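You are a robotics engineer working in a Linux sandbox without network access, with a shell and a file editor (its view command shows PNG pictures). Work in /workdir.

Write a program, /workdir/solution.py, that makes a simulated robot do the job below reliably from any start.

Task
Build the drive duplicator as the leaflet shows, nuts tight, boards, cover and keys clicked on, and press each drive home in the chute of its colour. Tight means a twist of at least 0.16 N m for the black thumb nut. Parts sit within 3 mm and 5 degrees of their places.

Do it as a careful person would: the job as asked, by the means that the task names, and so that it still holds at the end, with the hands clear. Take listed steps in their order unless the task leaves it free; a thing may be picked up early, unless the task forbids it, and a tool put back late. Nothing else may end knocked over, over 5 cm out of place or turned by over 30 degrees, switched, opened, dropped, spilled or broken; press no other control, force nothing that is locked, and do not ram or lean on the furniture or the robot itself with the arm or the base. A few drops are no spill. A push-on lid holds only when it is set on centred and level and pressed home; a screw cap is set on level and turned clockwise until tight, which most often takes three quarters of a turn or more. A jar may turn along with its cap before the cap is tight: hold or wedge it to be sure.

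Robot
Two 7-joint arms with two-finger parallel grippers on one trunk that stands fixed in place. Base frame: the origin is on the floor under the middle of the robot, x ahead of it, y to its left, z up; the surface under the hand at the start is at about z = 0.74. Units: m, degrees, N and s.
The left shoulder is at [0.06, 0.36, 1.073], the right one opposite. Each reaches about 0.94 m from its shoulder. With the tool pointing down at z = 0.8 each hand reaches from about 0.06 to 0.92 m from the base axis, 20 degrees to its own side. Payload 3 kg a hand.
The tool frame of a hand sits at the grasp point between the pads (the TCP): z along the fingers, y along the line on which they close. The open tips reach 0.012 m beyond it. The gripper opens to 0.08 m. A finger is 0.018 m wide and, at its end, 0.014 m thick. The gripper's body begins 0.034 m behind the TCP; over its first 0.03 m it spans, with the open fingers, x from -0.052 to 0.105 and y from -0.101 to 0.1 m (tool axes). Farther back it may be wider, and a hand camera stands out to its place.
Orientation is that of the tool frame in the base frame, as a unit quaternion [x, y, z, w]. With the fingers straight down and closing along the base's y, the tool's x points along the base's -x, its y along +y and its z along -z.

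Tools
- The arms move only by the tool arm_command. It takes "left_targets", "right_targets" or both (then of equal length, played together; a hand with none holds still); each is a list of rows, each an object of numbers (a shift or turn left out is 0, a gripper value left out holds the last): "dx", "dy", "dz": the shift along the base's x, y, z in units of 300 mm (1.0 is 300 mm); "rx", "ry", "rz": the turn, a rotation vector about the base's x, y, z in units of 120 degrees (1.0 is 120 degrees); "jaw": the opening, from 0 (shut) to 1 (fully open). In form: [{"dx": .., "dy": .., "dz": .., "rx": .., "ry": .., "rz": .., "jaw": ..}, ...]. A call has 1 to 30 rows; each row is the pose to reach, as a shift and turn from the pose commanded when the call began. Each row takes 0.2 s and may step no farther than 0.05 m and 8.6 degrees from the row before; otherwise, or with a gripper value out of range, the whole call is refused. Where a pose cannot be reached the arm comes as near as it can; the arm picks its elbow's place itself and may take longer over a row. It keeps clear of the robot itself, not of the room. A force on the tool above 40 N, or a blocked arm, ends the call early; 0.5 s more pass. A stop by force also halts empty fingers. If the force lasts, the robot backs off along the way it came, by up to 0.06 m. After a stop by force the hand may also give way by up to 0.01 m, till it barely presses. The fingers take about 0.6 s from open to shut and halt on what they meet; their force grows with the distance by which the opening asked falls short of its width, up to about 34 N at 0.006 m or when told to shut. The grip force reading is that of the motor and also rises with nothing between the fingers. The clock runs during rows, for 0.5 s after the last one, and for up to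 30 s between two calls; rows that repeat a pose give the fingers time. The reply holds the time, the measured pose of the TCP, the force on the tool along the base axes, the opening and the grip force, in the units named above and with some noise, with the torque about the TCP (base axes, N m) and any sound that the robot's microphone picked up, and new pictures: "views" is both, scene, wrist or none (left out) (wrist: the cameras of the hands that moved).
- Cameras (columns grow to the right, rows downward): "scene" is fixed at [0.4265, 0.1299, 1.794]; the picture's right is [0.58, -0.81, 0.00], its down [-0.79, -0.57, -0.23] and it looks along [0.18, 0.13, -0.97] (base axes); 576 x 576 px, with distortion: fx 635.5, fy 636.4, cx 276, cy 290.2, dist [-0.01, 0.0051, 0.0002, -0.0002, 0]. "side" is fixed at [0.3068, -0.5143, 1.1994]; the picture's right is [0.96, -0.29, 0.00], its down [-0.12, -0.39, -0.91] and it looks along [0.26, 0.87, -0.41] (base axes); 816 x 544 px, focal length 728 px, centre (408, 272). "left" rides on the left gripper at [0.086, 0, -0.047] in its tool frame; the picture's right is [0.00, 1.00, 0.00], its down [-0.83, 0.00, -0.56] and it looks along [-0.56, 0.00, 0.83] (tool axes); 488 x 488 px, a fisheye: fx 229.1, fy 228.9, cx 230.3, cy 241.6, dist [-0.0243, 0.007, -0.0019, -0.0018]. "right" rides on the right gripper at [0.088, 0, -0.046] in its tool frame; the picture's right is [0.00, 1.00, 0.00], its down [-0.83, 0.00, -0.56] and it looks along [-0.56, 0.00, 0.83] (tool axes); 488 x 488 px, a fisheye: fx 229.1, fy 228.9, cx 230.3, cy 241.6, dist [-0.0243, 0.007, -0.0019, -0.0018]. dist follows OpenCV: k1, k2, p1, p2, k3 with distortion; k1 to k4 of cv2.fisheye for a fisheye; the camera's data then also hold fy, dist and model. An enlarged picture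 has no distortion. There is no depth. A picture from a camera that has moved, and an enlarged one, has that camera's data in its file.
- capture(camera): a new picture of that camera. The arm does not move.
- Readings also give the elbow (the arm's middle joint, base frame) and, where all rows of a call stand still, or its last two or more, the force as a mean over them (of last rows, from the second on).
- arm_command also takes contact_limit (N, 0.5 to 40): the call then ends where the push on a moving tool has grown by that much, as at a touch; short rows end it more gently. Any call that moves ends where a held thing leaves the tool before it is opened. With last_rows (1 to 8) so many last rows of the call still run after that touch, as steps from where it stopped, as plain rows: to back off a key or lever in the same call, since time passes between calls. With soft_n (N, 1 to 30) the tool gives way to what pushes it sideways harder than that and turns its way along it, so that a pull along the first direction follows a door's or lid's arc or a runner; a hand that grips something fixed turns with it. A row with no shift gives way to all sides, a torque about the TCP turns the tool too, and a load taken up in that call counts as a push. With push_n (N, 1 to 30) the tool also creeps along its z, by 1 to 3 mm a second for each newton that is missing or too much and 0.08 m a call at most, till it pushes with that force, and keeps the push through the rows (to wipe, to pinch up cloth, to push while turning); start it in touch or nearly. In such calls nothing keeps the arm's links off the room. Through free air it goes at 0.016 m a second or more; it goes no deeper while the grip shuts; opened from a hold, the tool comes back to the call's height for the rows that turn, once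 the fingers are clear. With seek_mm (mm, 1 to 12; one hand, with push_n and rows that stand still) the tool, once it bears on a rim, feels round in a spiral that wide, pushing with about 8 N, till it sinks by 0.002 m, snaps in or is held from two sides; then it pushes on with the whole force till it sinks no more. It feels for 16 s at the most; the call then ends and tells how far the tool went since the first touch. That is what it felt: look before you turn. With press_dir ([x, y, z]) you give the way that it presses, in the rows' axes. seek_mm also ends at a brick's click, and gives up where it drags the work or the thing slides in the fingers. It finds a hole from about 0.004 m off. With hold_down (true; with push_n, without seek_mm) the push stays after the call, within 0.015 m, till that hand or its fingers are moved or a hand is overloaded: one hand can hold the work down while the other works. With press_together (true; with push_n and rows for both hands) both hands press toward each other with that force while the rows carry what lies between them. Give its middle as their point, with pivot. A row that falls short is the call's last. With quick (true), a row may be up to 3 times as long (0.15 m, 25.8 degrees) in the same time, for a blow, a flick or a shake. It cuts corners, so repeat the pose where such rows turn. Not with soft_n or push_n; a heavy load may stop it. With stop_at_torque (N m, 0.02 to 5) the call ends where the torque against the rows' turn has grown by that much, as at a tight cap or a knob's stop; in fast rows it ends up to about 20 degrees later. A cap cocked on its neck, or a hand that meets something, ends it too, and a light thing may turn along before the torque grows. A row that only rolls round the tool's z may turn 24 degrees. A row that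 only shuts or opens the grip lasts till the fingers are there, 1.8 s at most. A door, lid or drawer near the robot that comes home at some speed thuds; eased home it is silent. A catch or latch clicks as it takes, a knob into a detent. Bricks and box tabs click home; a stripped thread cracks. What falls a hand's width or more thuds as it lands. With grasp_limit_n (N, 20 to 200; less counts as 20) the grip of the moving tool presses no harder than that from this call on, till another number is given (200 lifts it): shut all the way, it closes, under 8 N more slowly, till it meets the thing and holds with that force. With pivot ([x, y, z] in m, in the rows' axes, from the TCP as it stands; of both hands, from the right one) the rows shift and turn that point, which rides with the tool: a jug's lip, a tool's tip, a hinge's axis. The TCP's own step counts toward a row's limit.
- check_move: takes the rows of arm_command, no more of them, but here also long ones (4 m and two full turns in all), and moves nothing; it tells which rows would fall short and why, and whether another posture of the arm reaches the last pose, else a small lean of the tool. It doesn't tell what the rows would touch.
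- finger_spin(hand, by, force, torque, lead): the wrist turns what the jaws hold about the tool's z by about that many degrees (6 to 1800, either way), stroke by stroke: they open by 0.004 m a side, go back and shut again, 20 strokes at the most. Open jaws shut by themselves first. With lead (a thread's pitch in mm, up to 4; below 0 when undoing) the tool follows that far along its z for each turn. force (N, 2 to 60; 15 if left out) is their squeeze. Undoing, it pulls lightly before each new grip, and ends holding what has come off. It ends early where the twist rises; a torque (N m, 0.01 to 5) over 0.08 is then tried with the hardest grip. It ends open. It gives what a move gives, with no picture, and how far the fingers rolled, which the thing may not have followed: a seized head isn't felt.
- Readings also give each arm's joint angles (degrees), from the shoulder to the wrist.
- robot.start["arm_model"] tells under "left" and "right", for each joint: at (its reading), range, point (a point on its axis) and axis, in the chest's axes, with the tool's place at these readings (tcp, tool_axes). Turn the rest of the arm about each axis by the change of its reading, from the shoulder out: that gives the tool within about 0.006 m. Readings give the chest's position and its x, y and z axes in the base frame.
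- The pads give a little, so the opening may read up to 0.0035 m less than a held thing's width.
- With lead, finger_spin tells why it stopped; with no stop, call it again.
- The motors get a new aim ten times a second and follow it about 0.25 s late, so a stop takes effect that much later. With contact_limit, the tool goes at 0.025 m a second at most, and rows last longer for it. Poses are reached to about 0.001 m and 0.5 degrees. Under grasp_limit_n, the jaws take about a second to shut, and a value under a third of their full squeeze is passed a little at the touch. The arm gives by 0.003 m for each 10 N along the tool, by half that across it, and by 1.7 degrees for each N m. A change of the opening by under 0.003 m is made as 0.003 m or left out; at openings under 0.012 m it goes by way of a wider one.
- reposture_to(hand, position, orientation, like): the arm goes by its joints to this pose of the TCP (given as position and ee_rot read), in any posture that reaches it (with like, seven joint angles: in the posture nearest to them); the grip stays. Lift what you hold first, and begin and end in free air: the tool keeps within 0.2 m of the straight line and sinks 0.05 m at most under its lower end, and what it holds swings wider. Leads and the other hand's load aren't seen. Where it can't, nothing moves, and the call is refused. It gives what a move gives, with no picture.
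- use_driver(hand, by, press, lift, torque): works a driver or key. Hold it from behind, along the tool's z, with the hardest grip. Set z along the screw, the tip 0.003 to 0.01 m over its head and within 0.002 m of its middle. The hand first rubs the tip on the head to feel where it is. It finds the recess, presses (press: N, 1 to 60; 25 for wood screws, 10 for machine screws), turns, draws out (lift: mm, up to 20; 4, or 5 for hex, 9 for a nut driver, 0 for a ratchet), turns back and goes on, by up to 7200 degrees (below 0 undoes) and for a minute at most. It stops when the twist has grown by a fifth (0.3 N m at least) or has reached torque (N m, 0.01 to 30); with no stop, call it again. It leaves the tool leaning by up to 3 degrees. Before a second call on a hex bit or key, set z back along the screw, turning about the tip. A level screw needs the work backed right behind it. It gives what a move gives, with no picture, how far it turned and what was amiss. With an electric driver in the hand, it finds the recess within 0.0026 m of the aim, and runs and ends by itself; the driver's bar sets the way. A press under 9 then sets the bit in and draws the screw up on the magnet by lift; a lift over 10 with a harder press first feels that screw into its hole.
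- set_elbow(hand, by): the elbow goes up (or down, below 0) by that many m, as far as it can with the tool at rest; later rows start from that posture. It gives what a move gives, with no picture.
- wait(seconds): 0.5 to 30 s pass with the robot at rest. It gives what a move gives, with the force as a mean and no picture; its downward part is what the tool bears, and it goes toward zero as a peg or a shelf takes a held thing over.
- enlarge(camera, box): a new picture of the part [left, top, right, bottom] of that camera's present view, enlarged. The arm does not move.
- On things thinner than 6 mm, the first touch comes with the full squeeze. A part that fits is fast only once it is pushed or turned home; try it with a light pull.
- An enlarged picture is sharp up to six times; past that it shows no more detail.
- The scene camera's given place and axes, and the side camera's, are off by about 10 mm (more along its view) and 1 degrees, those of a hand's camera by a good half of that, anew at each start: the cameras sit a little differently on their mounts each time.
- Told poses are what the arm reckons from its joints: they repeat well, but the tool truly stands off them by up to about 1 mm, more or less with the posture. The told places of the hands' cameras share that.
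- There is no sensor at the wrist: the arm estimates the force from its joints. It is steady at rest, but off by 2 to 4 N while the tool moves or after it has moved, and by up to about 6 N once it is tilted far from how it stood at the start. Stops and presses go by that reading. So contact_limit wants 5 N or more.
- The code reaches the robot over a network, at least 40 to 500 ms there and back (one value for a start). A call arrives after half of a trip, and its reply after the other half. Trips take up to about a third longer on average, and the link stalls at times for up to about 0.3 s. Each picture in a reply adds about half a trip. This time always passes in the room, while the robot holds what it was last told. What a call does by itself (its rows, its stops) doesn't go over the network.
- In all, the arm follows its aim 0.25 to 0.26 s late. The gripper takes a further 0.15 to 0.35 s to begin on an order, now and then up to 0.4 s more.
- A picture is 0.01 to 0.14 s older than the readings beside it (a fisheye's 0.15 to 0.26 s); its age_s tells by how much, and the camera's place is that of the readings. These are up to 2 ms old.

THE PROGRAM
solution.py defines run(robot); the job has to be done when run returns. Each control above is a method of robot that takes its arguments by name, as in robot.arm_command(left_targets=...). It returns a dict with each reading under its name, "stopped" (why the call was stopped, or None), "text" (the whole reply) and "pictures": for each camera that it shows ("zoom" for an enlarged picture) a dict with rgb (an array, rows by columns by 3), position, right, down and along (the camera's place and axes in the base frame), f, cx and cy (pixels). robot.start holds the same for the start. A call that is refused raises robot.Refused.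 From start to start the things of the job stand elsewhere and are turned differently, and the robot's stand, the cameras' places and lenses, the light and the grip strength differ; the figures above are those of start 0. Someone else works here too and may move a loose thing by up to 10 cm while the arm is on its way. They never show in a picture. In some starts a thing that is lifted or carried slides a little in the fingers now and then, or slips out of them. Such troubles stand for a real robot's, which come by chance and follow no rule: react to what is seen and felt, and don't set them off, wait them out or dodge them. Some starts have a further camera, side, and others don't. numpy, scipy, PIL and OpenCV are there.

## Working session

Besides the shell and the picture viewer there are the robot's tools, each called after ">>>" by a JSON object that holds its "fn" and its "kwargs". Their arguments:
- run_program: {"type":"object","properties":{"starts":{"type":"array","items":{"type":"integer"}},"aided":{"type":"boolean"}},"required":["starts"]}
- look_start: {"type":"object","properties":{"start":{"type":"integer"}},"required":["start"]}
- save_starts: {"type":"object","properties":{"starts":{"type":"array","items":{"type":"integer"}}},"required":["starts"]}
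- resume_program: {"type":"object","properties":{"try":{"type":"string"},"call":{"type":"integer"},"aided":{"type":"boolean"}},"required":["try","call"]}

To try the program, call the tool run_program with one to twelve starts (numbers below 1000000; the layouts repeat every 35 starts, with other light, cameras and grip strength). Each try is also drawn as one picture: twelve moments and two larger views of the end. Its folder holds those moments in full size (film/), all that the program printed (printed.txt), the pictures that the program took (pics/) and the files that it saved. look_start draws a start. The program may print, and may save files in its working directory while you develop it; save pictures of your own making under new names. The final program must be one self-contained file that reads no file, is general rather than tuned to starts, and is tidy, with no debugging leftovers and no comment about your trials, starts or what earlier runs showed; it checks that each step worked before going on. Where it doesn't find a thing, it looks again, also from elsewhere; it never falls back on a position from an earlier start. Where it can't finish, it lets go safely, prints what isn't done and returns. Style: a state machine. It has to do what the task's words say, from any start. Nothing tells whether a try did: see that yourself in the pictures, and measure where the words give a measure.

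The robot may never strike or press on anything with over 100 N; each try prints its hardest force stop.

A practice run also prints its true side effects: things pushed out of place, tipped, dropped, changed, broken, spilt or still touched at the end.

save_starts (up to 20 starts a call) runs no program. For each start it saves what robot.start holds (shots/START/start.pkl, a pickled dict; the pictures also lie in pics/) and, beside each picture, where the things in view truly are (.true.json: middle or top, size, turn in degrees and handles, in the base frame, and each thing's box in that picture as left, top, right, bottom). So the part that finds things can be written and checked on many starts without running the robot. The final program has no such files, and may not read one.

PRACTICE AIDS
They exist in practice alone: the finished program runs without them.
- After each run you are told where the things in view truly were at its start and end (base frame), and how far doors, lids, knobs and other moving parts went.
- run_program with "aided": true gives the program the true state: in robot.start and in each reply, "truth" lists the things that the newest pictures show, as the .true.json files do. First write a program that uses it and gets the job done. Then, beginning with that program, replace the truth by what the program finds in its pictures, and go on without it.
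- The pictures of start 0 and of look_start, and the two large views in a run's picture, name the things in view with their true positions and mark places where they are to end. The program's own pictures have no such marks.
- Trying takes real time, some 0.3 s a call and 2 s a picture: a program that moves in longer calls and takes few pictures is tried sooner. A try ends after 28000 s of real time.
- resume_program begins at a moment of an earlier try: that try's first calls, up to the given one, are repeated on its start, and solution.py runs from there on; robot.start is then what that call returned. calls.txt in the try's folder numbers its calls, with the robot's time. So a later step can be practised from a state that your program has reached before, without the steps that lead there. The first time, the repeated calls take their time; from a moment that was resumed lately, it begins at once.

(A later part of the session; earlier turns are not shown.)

```bash
cd /workdir && wc -l src/*.py dev/*.py && ls runs | tail -20
```

```text
  dev: cached_survey() in dev/eN.py reuses dev/cache/*.pkl.
   163 src/a_core.py
   161 src/b_shape.py
   242 src/c_parts.py
   171 src/d_fit.py
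    78 src/e_arm.py
   186 src/f_plan.py
   141 src/g_hand.py
   253 src/h_find.py
   264 src/i_cell.py
   281 src/j_job.py
    18 dev/b1.py
     8 dev/b2.py
     7 dev/b3.py
     9 dev/b4.py
     5 dev/build.py
    77 dev/bundle.py
    46 dev/cal0.py
    18 dev/ds.py
     1 dev/e0.py
    24 dev/e1.py
     1 dev/e10.py
    39 dev/e2.py
    40 dev/e3.py
    50 dev/e4.py
    22 dev/e5.py
    20 dev/e6.py
    12 dev/e7.py
     7 dev/e8.py
    11 dev/e9.py
    63 dev/exp_lib.py
    37 dev/feas.py
    80 dev/hooks.py
    45 dev/ld.py
    19 dev/m1.py
    72 dev/models.py
    13 dev/mont.py
     7 dev/show.py
    10 dev/stat.py
    12 dev/t1.py
    20 dev/t10.py
    18 dev/t11.py
    19 dev/t12.py
     7 dev/t13.py
    18 dev/t14.py
    16 dev/t15.py
     4 dev/t16.py
    17 dev/t17.py
    11 dev/t18.py
    51 dev/t19.py
    18 dev/t2.py
    26 dev/t20.py
    10 dev/t3.py
     7 dev/t4.py
    17 dev/t5.py
    17 dev/t6.py
    37 dev/t7.py
    19 dev/t8.py
     8 dev/t9.py
     7 dev/truth.py
    30 dev/tune.py
  3090 total
013_start22
013_start26
013_start31
013_start33
013_start4
014_start15
014_start22
015_start0
015_start1
015_start12
015_start15
015_start22
015_start26
015_start31
015_start4
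016_start1
017_start0
017_start1
018_start0
018_start1
```

```bash
cd /workdir && cat src/a_core.py src/b_shape.py src/c_parts.py
```

```text
import copy
import functools
import math
import re

import cv2
import numpy as np
from scipy.optimize import least_squares
from scipy.spatial import cKDTree
from scipy.spatial.distance import cdist
from scipy.spatial.transform import Rotation

cv2.setNumThreads(1)

MM = 0.001
HANDS = ("left", "right")
UP = np.array([0.0, 0.0, 1.0])
TABLE = 0.74
NO_POINTS = np.zeros((0, 3))
OPEN = 80 * MM
TONES = np.array([[0.3, 0.5, 0.2], [0.6, -0.6, 0], [0.25, 0.25, -0.5]], np.float32)
PLATE_TONES = np.array([5.18, -0.03, -0.03])


# ---------------------------------------------------------------- poses

def pose(p=(0, 0, 0), R=None):
    T = np.eye(4)
    T[:3, 3] = p
    if R is not None:
        T[:3, :3] = R
    return T


def place(x=0.0, y=0.0, z=0.0, yaw=0.0):
    """An upright pose, given in mm and degrees."""
    return pose(np.array([x, y, z]) * MM, rot_z(yaw))


def rot(v):
    return cv2.Rodrigues(np.asarray(v, float))[0]


def rot_x(deg):
    return rot([math.radians(deg), 0, 0])


def rot_y(deg):
    return rot([0, math.radians(deg), 0])


def rot_z(deg):
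    return rot([0, 0, math.radians(deg)])


def rotvec(R):
    return Rotation.from_matrix(R[:3, :3]).as_rotvec()


def inv(T):
    return pose(-T[:3, :3].T @ T[:3, 3], T[:3, :3].T)


def apply(T, points):
    return np.asarray(points, float) @ T[:3, :3].T + T[:3, 3]


def shifted(T, d):
    return pose(T[:3, 3] + d, T[:3, :3])


def yaw_of(T):
    return math.degrees(math.atan2(T[1, 0] - T[0, 1], T[0, 0] + T[1, 1]))


def wrap(deg):
    return (deg + 180) % 360 - 180


def unit(v):
    return v / (np.linalg.norm(v, axis=-1, keepdims=True) + 1e-12)


def angle_between(A, B):
    return math.degrees(np.linalg.norm(rotvec(A[:3, :3].T @ B[:3, :3])))


def blend(A, B, s):
    turn = rotvec(B[:3, :3] @ A[:3, :3].T)
    return pose(A[:3, 3] + s * (B[:3, 3] - A[:3, 3]), rot(s * turn) @ A[:3, :3])


DOWN = np.diag([-1.0, 1.0, -1.0])


def tool_down(yaw, pitch=0.0):
    """Fingers down, turned by yaw; a positive pitch swings the tips away from the camera's side."""
    return rot_z(yaw) @ rot_y(-pitch) @ DOWN


# ---------------------------------------------------------------- pictures

class View:
    """A picture with its camera. T is the camera's pose in the base frame."""

    def __init__(self, picture):
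        self.rgb = np.ascontiguousarray(picture["rgb"])
        axes = np.array([picture["right"], picture["down"], picture["along"]], float).T
        u, _, vt = np.linalg.svd(axes)
        self.told = pose(picture["position"], u @ vt)
        self.T = self.told.copy()
        self.f = np.array([picture["f"], picture.get("fy", picture["f"])], float)
        self.c = np.array([picture["cx"], picture["cy"]], float)
        self.model = picture.get("model")
        self.dist = np.array(picture["dist"], float) if self.model else None
        self.size = np.array(self.rgb.shape[1::-1])
        self.screens, self.mask, self.grey = [], None, PLATE_TONES

    def pixels(self, q):
        """Pixels of points that are given in the camera's frame."""
        q = np.asarray(q, float)
        if self.model == "fisheye":
            r = np.hypot(q[..., 0], q[..., 1]) + 1e-12
            t = np.arctan2(r, q[..., 2])
            k = self.dist
            s = t * t
            xy = q[..., :2] * (t * (1 + s * (k[0] + s * (k[1] + s * (k[2] + s * k[3])))) / r)[..., None]
        else:
            xy = q[..., :2] / np.maximum(q[..., 2:], 1e-6)
            if self.model:
                k1, k2, p1, p2, k3 = self.dist
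                x, y = xy[..., 0], xy[..., 1]
                s = np.minimum(x * x + y * y, 4.0)
                g = 1 + s * (k1 + s * (k2 + s * k3))
                xy = np.stack([x * g + 2 * p1 * x * y + p2 * (s + 2 * x * x),
                               y * g + p1 * (s + 2 * y * y) + 2 * p2 * x * y], -1)
        return xy * self.f + self.c

    def project(self, points):
        return self.pixels((np.asarray(points, float) - self.T[:3, 3]) @ self.T[:3, :3])

    def rays(self, uv):
        """Directions in the base frame along which these pixels look."""
        xy = (np.asarray(uv, float) - self.c) / self.f
        if self.model == "fisheye":
            r = np.linalg.norm(xy, axis=-1, keepdims=True) + 1e-12
            t, k = r.copy(), self.dist
            for _ in range(8):
                s = t * t
                t = r / (1 + s * (k[0] + s * (k[1] + s * (k[2] + s * k[3]))))
            q = np.concatenate([xy / r * np.sin(t), np.cos(t)], -1)
        else:
            q = np.concatenate([xy, np.ones_like(xy[..., :1])], -1)
            for _ in range(4 if self.model else 0):
                q[..., :2] += xy - (self.pixels(q) - self.c) / self.f
        return unit(q) @ self.T[:3, :3].T

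    def on_plane(self, uv, z):
        d = self.rays(uv)
        return self.T[:3, 3] + d * ((z - self.T[2, 3]) / d[..., 2])[..., None]

    def inside(self, uv, margin=2):
        return np.all((uv >= margin) & (uv <= self.size - 1 - margin), -1)
# ---------------------------------------------------------------- shapes

def rectangle(x0, x1, y0, y1):
    return np.array([(x0, y0), (x1, y0), (x1, y1), (x0, y1)], float)


def circle(x, y, r, n):
    a = np.arange(n) * 2 * np.pi / n
    return np.stack([x + r * np.cos(a), y + r * np.sin(a)], -1)


class Solid:
    """An upright convex prism, given in mm."""

    def __init__(self, outline, z0, z1):
        outline = np.asarray(outline, float) * MM
        d = unit(np.roll(outline, -1, 0) - outline)
        n = np.stack([d[:, 1], -d[:, 0], 0 * d[:, 0]], -1)
        self.normals = np.vstack([n, UP, -UP])
        self.offsets = np.r_[np.sum(n[:, :2] * outline, 1), z1 * MM, -z0 * MM]
        self.corners = np.array([(*p, z * MM) for z in (z0, z1) for p in outline])

    def moved(self, T):
        other = copy.copy(self)
        other.normals, other.corners = self.normals @ T[:3, :3].T, apply(T, self.corners)
        other.offsets = self.offsets + other.normals @ T[:3, 3]
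        return other

    def skin(self):
        """Points on the top and down the corners, close enough that no finger passes between them."""
        foot, top = np.split(self.corners, 2)
        lines = [(p, q, 3 * MM) for p, q in zip(top, np.roll(top, -1, 0))]
        lines += [(p, q, 8 * MM) for p, q in zip(top, foot)][::max(1, len(top) // 4)]
        points = [np.linspace(p, q, math.ceil(np.linalg.norm(q - p) / gap), endpoint=False) for p, q, gap in lines]
        x, y = (np.arange(top[:, i].min() + 5 * MM, top[:, i].max(), 9 * MM) for i in (0, 1))
        grid = np.stack([*np.meshgrid(x, y), np.full((len(y), len(x)), top[0, 2])], -1).reshape(-1, 3)
        return np.vstack(points + [grid[self.distance(grid) < 0.1 * MM]])

    def distance(self, points):
        """A lower bound of the distance of these points, negative inside."""
        d = points @ self.normals.T - self.offsets
        side, height = d[:, :-2].max(1), d[:, -2:].max(1)
        return np.where((side > 0) & (height > 0), np.hypot(side, height), np.maximum(side, height))


class Shape:
    """The solids of a thing and the edges by which it is seen, given in mm and kept in m."""

    def __init__(self, pitch=1.0):
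        self.solids, self.rows, self.pitch = [], [], pitch

    def edge(self, p, q, a, b, radius=0.0, weight=1.0):
        """The edge p-q between faces with the normals a and b. A rounded one is given by its axis."""
        p, q = np.array(p, float), np.array(q, float)
        n = max(1, round(np.linalg.norm(q - p) / self.pitch))
        for s in (np.arange(n) + 0.5) / n:
            self.rows.append([*(p + s * (q - p)) * MM, *unit(q - p), *a, *b, radius * MM, weight])

    def rim(self, outline, z, face=1, wall=1, trim=0.6, radius=0.0, weight=1.0):
        """The edges round a level face that looks up (1) or down (-1); wall is -1 round a hole."""
        for p, q in zip(outline, np.roll(outline, -1, 0)):
            d = unit(q - p)
            n = wall * np.array([d[1], -d[0], 0])
            inward = -radius * (n + face * UP)
            self.edge(np.r_[p + trim * d, z] + inward, np.r_[q - trim * d, z] + inward, face * UP, n,
                      radius, weight)

    def ring(self, x, y, r, z, face=1, wall=1, radius=0.0, weight=1.0):
        n = max(12, round(2 * np.pi * r / self.pitch))
        for c, s in circle(0, 0, 1, n):
            out = wall * np.array([c, s, 0])
            p = np.array([x + r * c, y + r * s, z]) - radius * (out + face * UP)
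            self.rows.append([*p * MM, -s, c, 0, *(face * UP), *out, radius * MM, weight])

    def uprights(self, outline, z0, z1, radius=0.0, weight=1.0):
        d = unit(np.roll(outline, -1, 0) - outline)
        n = np.stack([d[:, 1], -d[:, 0], 0 * d[:, 0]], -1)
        for p, a, b in zip(outline, np.roll(n, 1, 0), n):
            p = p - radius * (a + b)[:2]
            self.edge((*p, z0 + 0.5), (*p, z1 - 0.5), a, b, radius, weight)

    def box(self, x0, x1, y0, y1, z0, z1, top=1.0, sides=1.0, foot=0.0, corner=0.0):
        outline = rectangle(x0, x1, y0, y1)
        cut = 0.55 * corner + 0.01
        self.solids.append(Solid([(x0 + cut, y0), (x1 - cut, y0), (x1, y0 + cut), (x1, y1 - cut), (x1 - cut, y1),
                                  (x0 + cut, y1), (x0, y1 - cut), (x0, y0 + cut)] if corner else outline, z0, z1))
        if top:
            self.rim(outline, z1, trim=corner + 0.6, weight=top)
        if foot:
            self.rim(outline, z0, face=-1, trim=corner + 0.6, weight=foot)
        if sides:
            self.uprights(outline, z0, z1, corner, sides)

    def cylinder(self, x, y, r, z0, z1, top=1.0, sides=1.0, foot=0.0):
        self.solids.append(Solid(circle(x, y, r, 12), z0, z1))
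        if top:
            self.ring(x, y, r, z1, weight=top)
        if foot:
            self.ring(x, y, r, z0, face=-1, weight=foot)
        if sides:
            self.uprights(rectangle(x - r, x + r, y - r, y + r), z0, z1, r, sides)

    def add(self, other, T, weight=1.0):
        """Takes in another shape that stands at the pose T."""
        self.solids += [solid.moved(T) for solid in other.solids]
        turned = [v @ T[:3, :3].T for v in (other.along, other.a, other.b)]
        if weight:
            self.rows += list(np.column_stack([apply(T, other.point), *turned, other.radius, weight * other.weight]))

    def done(self):
        rows = np.array(self.rows).reshape(-1, 14)
        self.point, self.along, self.a, self.b = (rows[:, i:i + 3] for i in (0, 3, 6, 9))
        self.radius, self.weight = rows[:, 12], rows[:, 13]
        faces = np.arange(max(len(s.offsets) for s in self.solids))
        self.normals = np.array([s.normals.take(faces, 0, mode="clip") for s in self.solids])
        self.offsets = np.array([s.offsets.take(faces, mode="clip") for s in self.solids])
        self.centres = np.array([s.corners.mean(0) for s in self.solids])
        self.radii = np.array([np.linalg.norm(s.corners - s.corners.mean(0), axis=1).max() for s in self.solids])
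        corners = np.vstack([s.corners for s in self.solids])
        self.low, self.high = corners.min(0), corners.max(0)
        self.middle = (self.low + self.high) / 2
        self.corners = np.array([(x, y, z) for x in (self.low[0], self.high[0])
                                 for y in (self.low[1], self.high[1]) for z in (self.low[2], self.high[2])])
        return self

    def skin(self):
        return np.vstack([solid.skin() for solid in self.solids])

    def hides(self, points, eye, grow):
        """Which of these points lie behind the solids, grown by grow, as seen from eye."""
        sight = unit(eye - points)
        ahead = np.maximum(sight @ self.centres.T - np.sum(sight * points, 1, keepdims=True), 0)
        i, j = np.nonzero(cdist(points, self.centres, "sqeuclidean") - ahead ** 2 < (self.radii + 2 * grow) ** 2)
        normals = self.normals[j]
        room = self.offsets[j] + grow - np.einsum("kfc,kc->kf", normals, points[i])
        rate = np.einsum("kfc,kc->kf", normals, eye - points[i])
        t = room / np.where(np.abs(rate) < 1e-12, 1e-12, rate)
        enter, leave = np.where(rate < 0, t, 0).max(1), np.where(rate >= 0, t, 1).min(1)
        hidden = np.zeros(len(points), bool)
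        hidden[i[np.maximum(enter, 0) < np.minimum(leave, 1)]] = True
        return hidden

    def facing(self, eye):
        """Which edge points face eye (in the shape's frame), and where they are as seen from there."""
        sight = eye - self.point
        sight -= self.along * np.sum(sight * self.along, 1, keepdims=True)
        far = np.linalg.norm(sight, axis=1, keepdims=True) + 1e-9
        sight /= far
        fa, fb = np.sum(sight * self.a, 1), np.sum(sight * self.b, 1)
        out = np.cross(self.along, sight)
        out *= np.sign(np.sum(out * (self.a + self.b), 1, keepdims=True))
        seen = np.where(self.radius > 0, fa * fb < 0, np.maximum(fa, fb) > 0.08)
        return seen, self.point + self.radius[:, None] * unit(out + sight * self.radius[:, None] / far)

    def visible(self, eye):
        """The numbers and places of the edge points that are seen from eye."""
        seen, points = self.facing(eye)
        index = np.flatnonzero(seen)
        index = index[~self.hides(points[index], eye, -0.2 * MM)]
        return index, points[index]
# ---------------------------------------------------------------- the parts of the kit (mm, from the middle of the foot)

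ROWS = {"A": 49, "B": 5}
LETTERS = {"A": ([(-4.7, -4.4), (-1.25, 4.7)], [(1.25, 4.7), (4.7, -4.4)], [(-1.7, -2.5), (1.7, -2.5)]),
           "B": ([(-4.45, -4.6), (-4.45, 4.6)], [(-3.8, 5.25), (1.2, 5.25), (3.4, 4.4), (4.1, 2.5)],
                 [(-3.8, -5.25), (1.3, -5.25), (3.6, -4.5), (4.7, -2.4)])}
STUDS = ((-88, 27), (88, 27))
STEMS = (2, 26, 50)
PLATE = 10
PANEL = -47


def base_shape():
    s = Shape(3.0)
    s.solids += [Solid(rectangle(-103, 103, -74, 74), 3, 7.5), Solid(rectangle(-101, 101, -72, 72), 2, PLATE)]
    s.rim(rectangle(-104, 104, -75, 75), PLATE, trim=4, radius=3.7, weight=0.5)
    s.rim(rectangle(-104, 104, -75, 75), 2, face=-1, trim=4, radius=3.7, weight=0.2)
    s.pitch = 0.8
    for row, strokes in LETTERS.items():
        for stroke in strokes:
            for (x0, y0), (x1, y1) in zip(stroke, stroke[1:]):
                s.edge((x0, y0 + ROWS[row], PLATE), (x1, y1 + ROWS[row], PLATE), UP, UP, weight=2)
    for x, y in [(x, y) for y in ROWS.values() for x in (-66, -35, 28, 66)] + [(-48, -47), (36, -55)]:
        s.cylinder(x, y, 3, PLATE, 13, top=0.3, foot=1)
        s.cylinder(x, y, 2, 13, 15, sides=0)
    for x, y in STUDS:
        s.cylinder(x, y, 2.95, PLATE, 37.5, top=0, foot=1)
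        s.ring(x, y, 2.95, 38.7, radius=1.5)
    return s.done()


def board_shape(length, width, top):
    s = Shape()
    s.box(-length, length, -width, width, top - 1.6, top, sides=0)
    s.box(0.2 - length, length - 0.2, 0.1 - width, width - 0.1, 0, top - 1.6, top=0, foot=0.5, corner=1.5)
    return s


def connector_shape():
    s = board_shape(45, 13, 7.6)
    s.box(-42, 1.2, 7.45, 11.6, 7.6, 14.3, foot=0.5)
    return s.done()


def switch_shape():
    s = board_shape(60, 16, 7.8)
    s.box(-52, -16, -4.9, 4.9, 7.8, 14, foot=0.5)
    for x in STEMS:
        s.box(x - 6, x + 6, -6, 6, 7.8, 11.3, sides=0)
        s.box(x - 2.3, x + 2.3, -2.3, 2.3, 11.3, 21.9, foot=0.5)
    return s.done()


def chute_shape():
    s = Shape(1.5)
    for side in (-1, 1):
        s.solids += [Solid(rectangle(-55.2, 55.2, *sorted(side * np.array([14.5, 17.5]))), 0, 51.8),
                     Solid(rectangle(*sorted(side * np.array([52.2, 55.2])), -17.5, 17.5), 0, 51.8)]
        s.box(*sorted(side * np.array([54, 98])), -12, 12, 0, 5.8, foot=0.5)
        s.ring(side * 66, 0, 3.25, 5.8, wall=-1)
    outline = rectangle(-55.2, 55.2, -17.5, 17.5)
    s.rim(outline, 51.8)
    s.rim(outline, 0, face=-1, weight=0.5)
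    s.uprights(outline, 0, 51.8)
    s.rim(rectangle(-51.3, 51.3, -13.55, 13.55), 49.7, wall=-1)
    return s.done()


def clamp_shape():
    s = Shape(0.7)
    s.box(-10, 10, -32, 32, 5.3, 15, foot=1, corner=2.2)
    s.box(-9.6, 9.6, -9.3, 9.3, 0, 5.3, top=0, foot=0.5)
    s.ring(0, 0, 3.35, 15, wall=-1)
    return s.done()


def nut_shape():
    s = Shape(0.6)
    s.cylinder(0, 0, 11.7, 0, 10.5, top=0, sides=0.5, foot=0.5)
    s.cylinder(0, 0, 11, 10.5, 11.5, sides=0)
    s.ring(0, 0, 3.35, 11.5, wall=-1)
    return s.done()


def display_shape():
    s = Shape(0.7)
    s.box(-20.85, 20.85, -8.95, 8.95, 6.2, 17, foot=1)
    s.solids.append(Solid(rectangle(-15, 15, -2, 2), 0, 6.2))
    s.rim(rectangle(-18.1, 18.1, -6.55, 6.55), 17)
    return s.done()


def cover_shape():
    s = Shape()
    s.box(-63.5, 63.5, -19.5, 19.5, 0, 16.1, foot=0.5, corner=2.2)
    s.rim(rectangle(-56, -12, -10, 10), 16.1, wall=-1)
    for x in STEMS:
        s.rim(rectangle(x - 3.6, x + 3.6, -3.6, 3.6), 16.1, wall=-1)
    return s.done()


def key_shape():
    s = Shape(0.5)
    s.cylinder(0, 0, 7.5, 0, 9.7, top=0, foot=1)
    s.solids.append(Solid(circle(0, 0, 6.5, 12), 9.7, 10.9))
    s.ring(0, 0, 7.5, 10.9, radius=1.2)
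    return s.done()


def drive_shape():
    s = Shape(1.5)
    s.box(-50.8, 50.8, -12.5, 12.5, 0, 144.2, top=0, sides=0.4)
    s.solids.append(Solid(rectangle(-44, 44, -10, 10), 144.2, 147))
    s.rim(rectangle(-40.2, 40.2, -9.3, 9.3), 147)
    s.edge((-45, -12.3, 144.2), (45, -12.3, 144.2), UP, (0, -1, 0), weight=0.5)
    for side in (-1, 1):
        s.edge((side * 50.6, -9, 144.2), (side * 50.6, 1, 144.2), UP, (side, 0, 0))
    return s.done()


class Grip:
    """A way to hold a part: the tool's pose T in the part's frame and the width between the pads.

    The tips are at (x, y, z) in mm. They close along the part's y, or along its x for a yaw of 90. A tall part at
    the end of the reach is first met with the hand rolled sideways, and lines up with the pads as it is lifted."""

    def __init__(self, x, y, z, yaw, pitch, width, cost, roll):
        R = tool_down(yaw, pitch)
        self.T = pose(np.array([x, y, z + 8 * abs(math.sin(math.radians(pitch)))]) * MM - 12 * MM * R[:, 2], R)
        self.first = self.T @ place(z=4) @ pose(R=rot_x(roll)) @ place(z=-4)
        self.width, self.roll = width * MM, roll
        self.opening = min(OPEN, self.width + (10 + 0.5 * abs(roll)) * MM)
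        self.cost = cost + (pitch / 25) ** 2 + (10 + abs(roll) if roll else 0)


def grips(spots, yaw, width, cost=0.0, pitches=(0, -12, 12, -24, 24, -36), both_ways=True, rolls=(0,)):
    return [Grip(x, y, z, yaw + flip, pitch, width, cost + extra, roll) for x, y, z, extra in spots
            for flip in ((0, 180) if both_ways else (0,)) for pitch in pitches for roll in rolls]


class Paint:
    """A patch of one colour on top of a part or on its front or back. Colours are tones less those of the base."""

    def __init__(self, colour, x, y, z):
        light = np.exp(np.linalg.solve(TONES, colour))
        self.colours = np.log(light + GLARES[:, None]) @ TONES.T
        self.leeway = (0.4, 0.1, 0.09) + np.abs(self.colours) * (0, 0.2, 0.25)
        self.normal = np.array([0, np.sign(y), 0]) if np.ndim(z) else UP
        spans = [np.linspace(*span, 5) if np.ndim(span) else [span] for span in (x, y, z)]
        self.points = np.stack(np.meshgrid(*spans), -1).reshape(-1, 3) * MM

    def agreement(self, tones):
        """How well these tones agree with the paint under more or less glare, from 0 to 1."""
        misses = np.sum(((tones[:, None] - self.colours) / self.leeway) ** 2, -1)
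        return np.mean(np.max(np.exp(-0.5 * misses - 0.7 * GLARES), 1))


GLARES = np.array([0, 0.12, 0.3, 0.6])
GREY, WHITE, BLACK, SILVER = (-0.05, 0, 0), (0.2, 0.02, 0.03), (-1.15, -0.03, 0), (-0.4, -0.04, 0)
GREEN, TEAL, ORANGE = (-0.65, -0.42, 0), (-0.55, -0.5, -0.16), (-0.4, 0.31, 0.47)
RED, YELLOW, SCREEN = (-0.67, 0.58, 0.3), (-0.17, 0.1, 0.55), (-0.17, -0.05, 0.09)


class Kind:
    """A kind of part. top is the height of its clearest rims; turns lists the turns that leave it the same.

    A part that clicks on has presses: ways to set the fingertips on its middle."""

    def __init__(self, name, shape, top, paints, turns=(0,), holds=(), presses=()):
        self.name, self.shape, self.top, self.paints = name, shape, top * MM, paints
        self.turns, self.grips, self.presses, self.round = turns, holds, presses, len(turns) > 2


def presses(x, y, z, yaws, opening=0):
    return [grip for yaw in yaws for grip in grips([(x, y, z, 0)], yaw, opening, pitches=(0, -10, 10, -20, 20))]


HALF, ROUND = (0, 180), tuple(range(0, 360, 15))
CHUTE_GRIPS = (grips([(x, 0, 36, abs(x) / 15) for x in (0, -25, 25)], 0, 35, both_ways=False)
               + grips([(x, y, 38, abs(x) / 15) for x in (0, -25, 25) for y in (-15.5, 15.5)], 0, 4, 0.5,
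                       both_ways=False)
               + grips([(x, 0, 36, 0) for x in (-53.2, 53.2)], 90, 4, 2.0, (0, -8, 8, -16, 16, -24, 24), False)
               + grips([(0, 0, 36, 0)], 0, 35, 0, (0, -15, 15), False, (-16, -8, 8, 16)))
KEY_GRIPS = grips([(0, 0, 2, 0)], 0, 15, both_ways=False)
DRIVE_GRIPS = (grips([(0, 0, 126, 0), (-25, 0, 124, 5), (25, 0, 124, 5)], 0, 25.5, pitches=range(-60, 61, 10))
               + grips([(0, 0, 126, 0)], 0, 25.5, pitches=range(-45, 46, 15),
                       rolls=(-20, -15, -10, -5, 5, 10, 15, 20)))

BASE = Kind("base", base_shape(), 7, [Paint(GREY, (-90, 90), (-68, -62), PLATE)])
CONNECTOR = Kind("connector board", connector_shape(), 7.6,
                 [Paint(GREEN, (5, 40), (-11, -8), 7.6), Paint(GREEN, (-40, 40), (-6, 0), 7.6),
                  Paint(BLACK, (-38, -3), (9, 10), 14.3)],
                 holds=grips([(x, 0, 1.5, abs(x) / 10) for x in (0, -18, 18)], 0, 26)
                 + grips([(-20, 9.5, 8.6, 0)], 90, 44, 4.0), presses=presses(0, -3, 7.6, [90]))
CHUTE, KEY, DRIVE = chute_shape(), key_shape(), drive_shape()
TEAL_CHUTE, ORANGE_CHUTE = (
    Kind(name + " chute", CHUTE, 51, [Paint(colour, (-50, 50), y, 51.3) for y in (-15.6, 15.6)], HALF, CHUTE_GRIPS)
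    for name, colour in (("teal", TEAL), ("orange", ORANGE)))
CLAMP = Kind("clamp bar", clamp_shape(), 15, [Paint(GREY, (-6, 6), y, 15) for y in ((-28, -8), (8, 28))], HALF,
             grips([(0, 0, 6.5, 0)], 90, 20, 1.0, both_ways=False) + grips([(0, 0, 6.5, 0)], 0, 64, both_ways=False))
NUT = Kind("thumb nut", nut_shape(), 11.5, [Paint(BLACK, (-7, 7), (-7, 7), 11.5)], ROUND,
           grips([(0, 0, 2, 0)], 0, 23.5, pitches=(0, -8, 8, -16, 16, -24, 24, -36), both_ways=False))
SWITCH = Kind("switch board", switch_shape(), 7.2,
              [Paint(GREEN, (-55, 55), y, 7.8) for y in (-12, 12)] + [Paint(BLACK, (-48, -20), (-3, 3), 14)],
              holds=grips([(26, 0, 14.8, 0)], 90, 52.6, 2.0) + grips([(14, 0, 14.8, 0)], 90, 28.6, 2.0)
              + grips([(x, 0, 1.5, abs(x) / 8) for x in (0, -25, 25, -50, 50)], 0, 32),
              presses=presses(-3, 0, 7.8, [0], 16))
DISPLAY = Kind("display", display_shape(), 17, [Paint(SCREEN, (-14, 14), (-4, 4), 17)], HALF,
               grips([(0, 0, 7.5, 0)], 0, 18, both_ways=False) + grips([(0, 0, 7.5, 0)], 90, 41.7, both_ways=False),
               presses(0, 0, 17, [0, 90]))
COVER = Kind("cover", cover_shape(), 16.1, [Paint(BLACK, (-58, 58), y, 16.1) for y in (-15, 15)],
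             holds=grips([(x, 0, 4, abs(x) / 20) for x in (0, -25, 25, -54, 54, -58, 58)], 0, 39,
                         pitches=(0, -12, 12, -20, 20, -28, 28, -36)), presses=presses(0, 0, 16.1, [0], 12))
WHITE_KEY, RED_KEY, YELLOW_KEY = (
    Kind(name + " key", KEY, 10, [Paint(colour, (-4, 4), (-4, 4), 10.9)], ROUND, KEY_GRIPS, presses(0, 0, 10.9, [0]))
    for name, colour in (("white", WHITE), ("red", RED), ("yellow", YELLOW)))
TEAL_DRIVE, ORANGE_DRIVE = (
    Kind(name + " drive", DRIVE, 146, [Paint(colour, x, (-6, 6), 147) for x in ((-35, -5), (5, 35))],
         holds=DRIVE_GRIPS, presses=presses(0, 0, 147, [0, 45, 90, 135]))
    for name, colour in (("teal", TEAL), ("orange", ORANGE)))
DRIVE_SIDES = [Paint(SILVER, (-35, 35), -12.6, (131, 140)), Paint(BLACK, (-35, 35), 12.6, (131, 140))]


class Seat:
    """A place in the duplicator. The part first meets it `entry` mm above it, and slides in freely to `rest` mm."""

    def __init__(self, kind, label, x, y, z, entry, rest):
        self.kind, self.name, self.T = kind, (label + " " + kind.name).strip(), place(x, y, z)
        self.entry, self.rest = entry * MM, rest * MM


LEAFLET = [
    [Seat(CONNECTOR, side, 0, y, PLATE, 5, 1) for side, y in zip(("rear", "front"), ROWS.values())],
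    [Seat(TEAL_CHUTE, "", 0, ROWS["A"], PLATE, 15, 0), Seat(ORANGE_CHUTE, "", 0, ROWS["B"], PLATE, 15, 0)],
    [Seat(CLAMP, side, x, y, PLATE + 0.6, 28.5, 0) for side, (x, y) in zip(HANDS, STUDS)],
    [Seat(NUT, side, x, y, PLATE + 15.6, 13.5, 6.4) for side, (x, y) in zip(HANDS, STUDS)],
    [Seat(SWITCH, "", 0, PANEL, PLATE, 5, 1)],
    [Seat(DISPLAY, "", -34, PANEL, PLATE + 7.8, 6.5, 1.5)],
    [Seat(COVER, "", 0, PANEL, PLATE, 25, 1.5)],
    [Seat(kind, "", x, PANEL, PLATE + 16.5, 6, 1.5) for kind, x in zip((WHITE_KEY, RED_KEY, YELLOW_KEY), STEMS)],
    [Seat(kind, "", 0, y, PLATE + 7.6, 45, 7) for kind, y in zip((TEAL_DRIVE, ORANGE_DRIVE), ROWS.values())],
]
```

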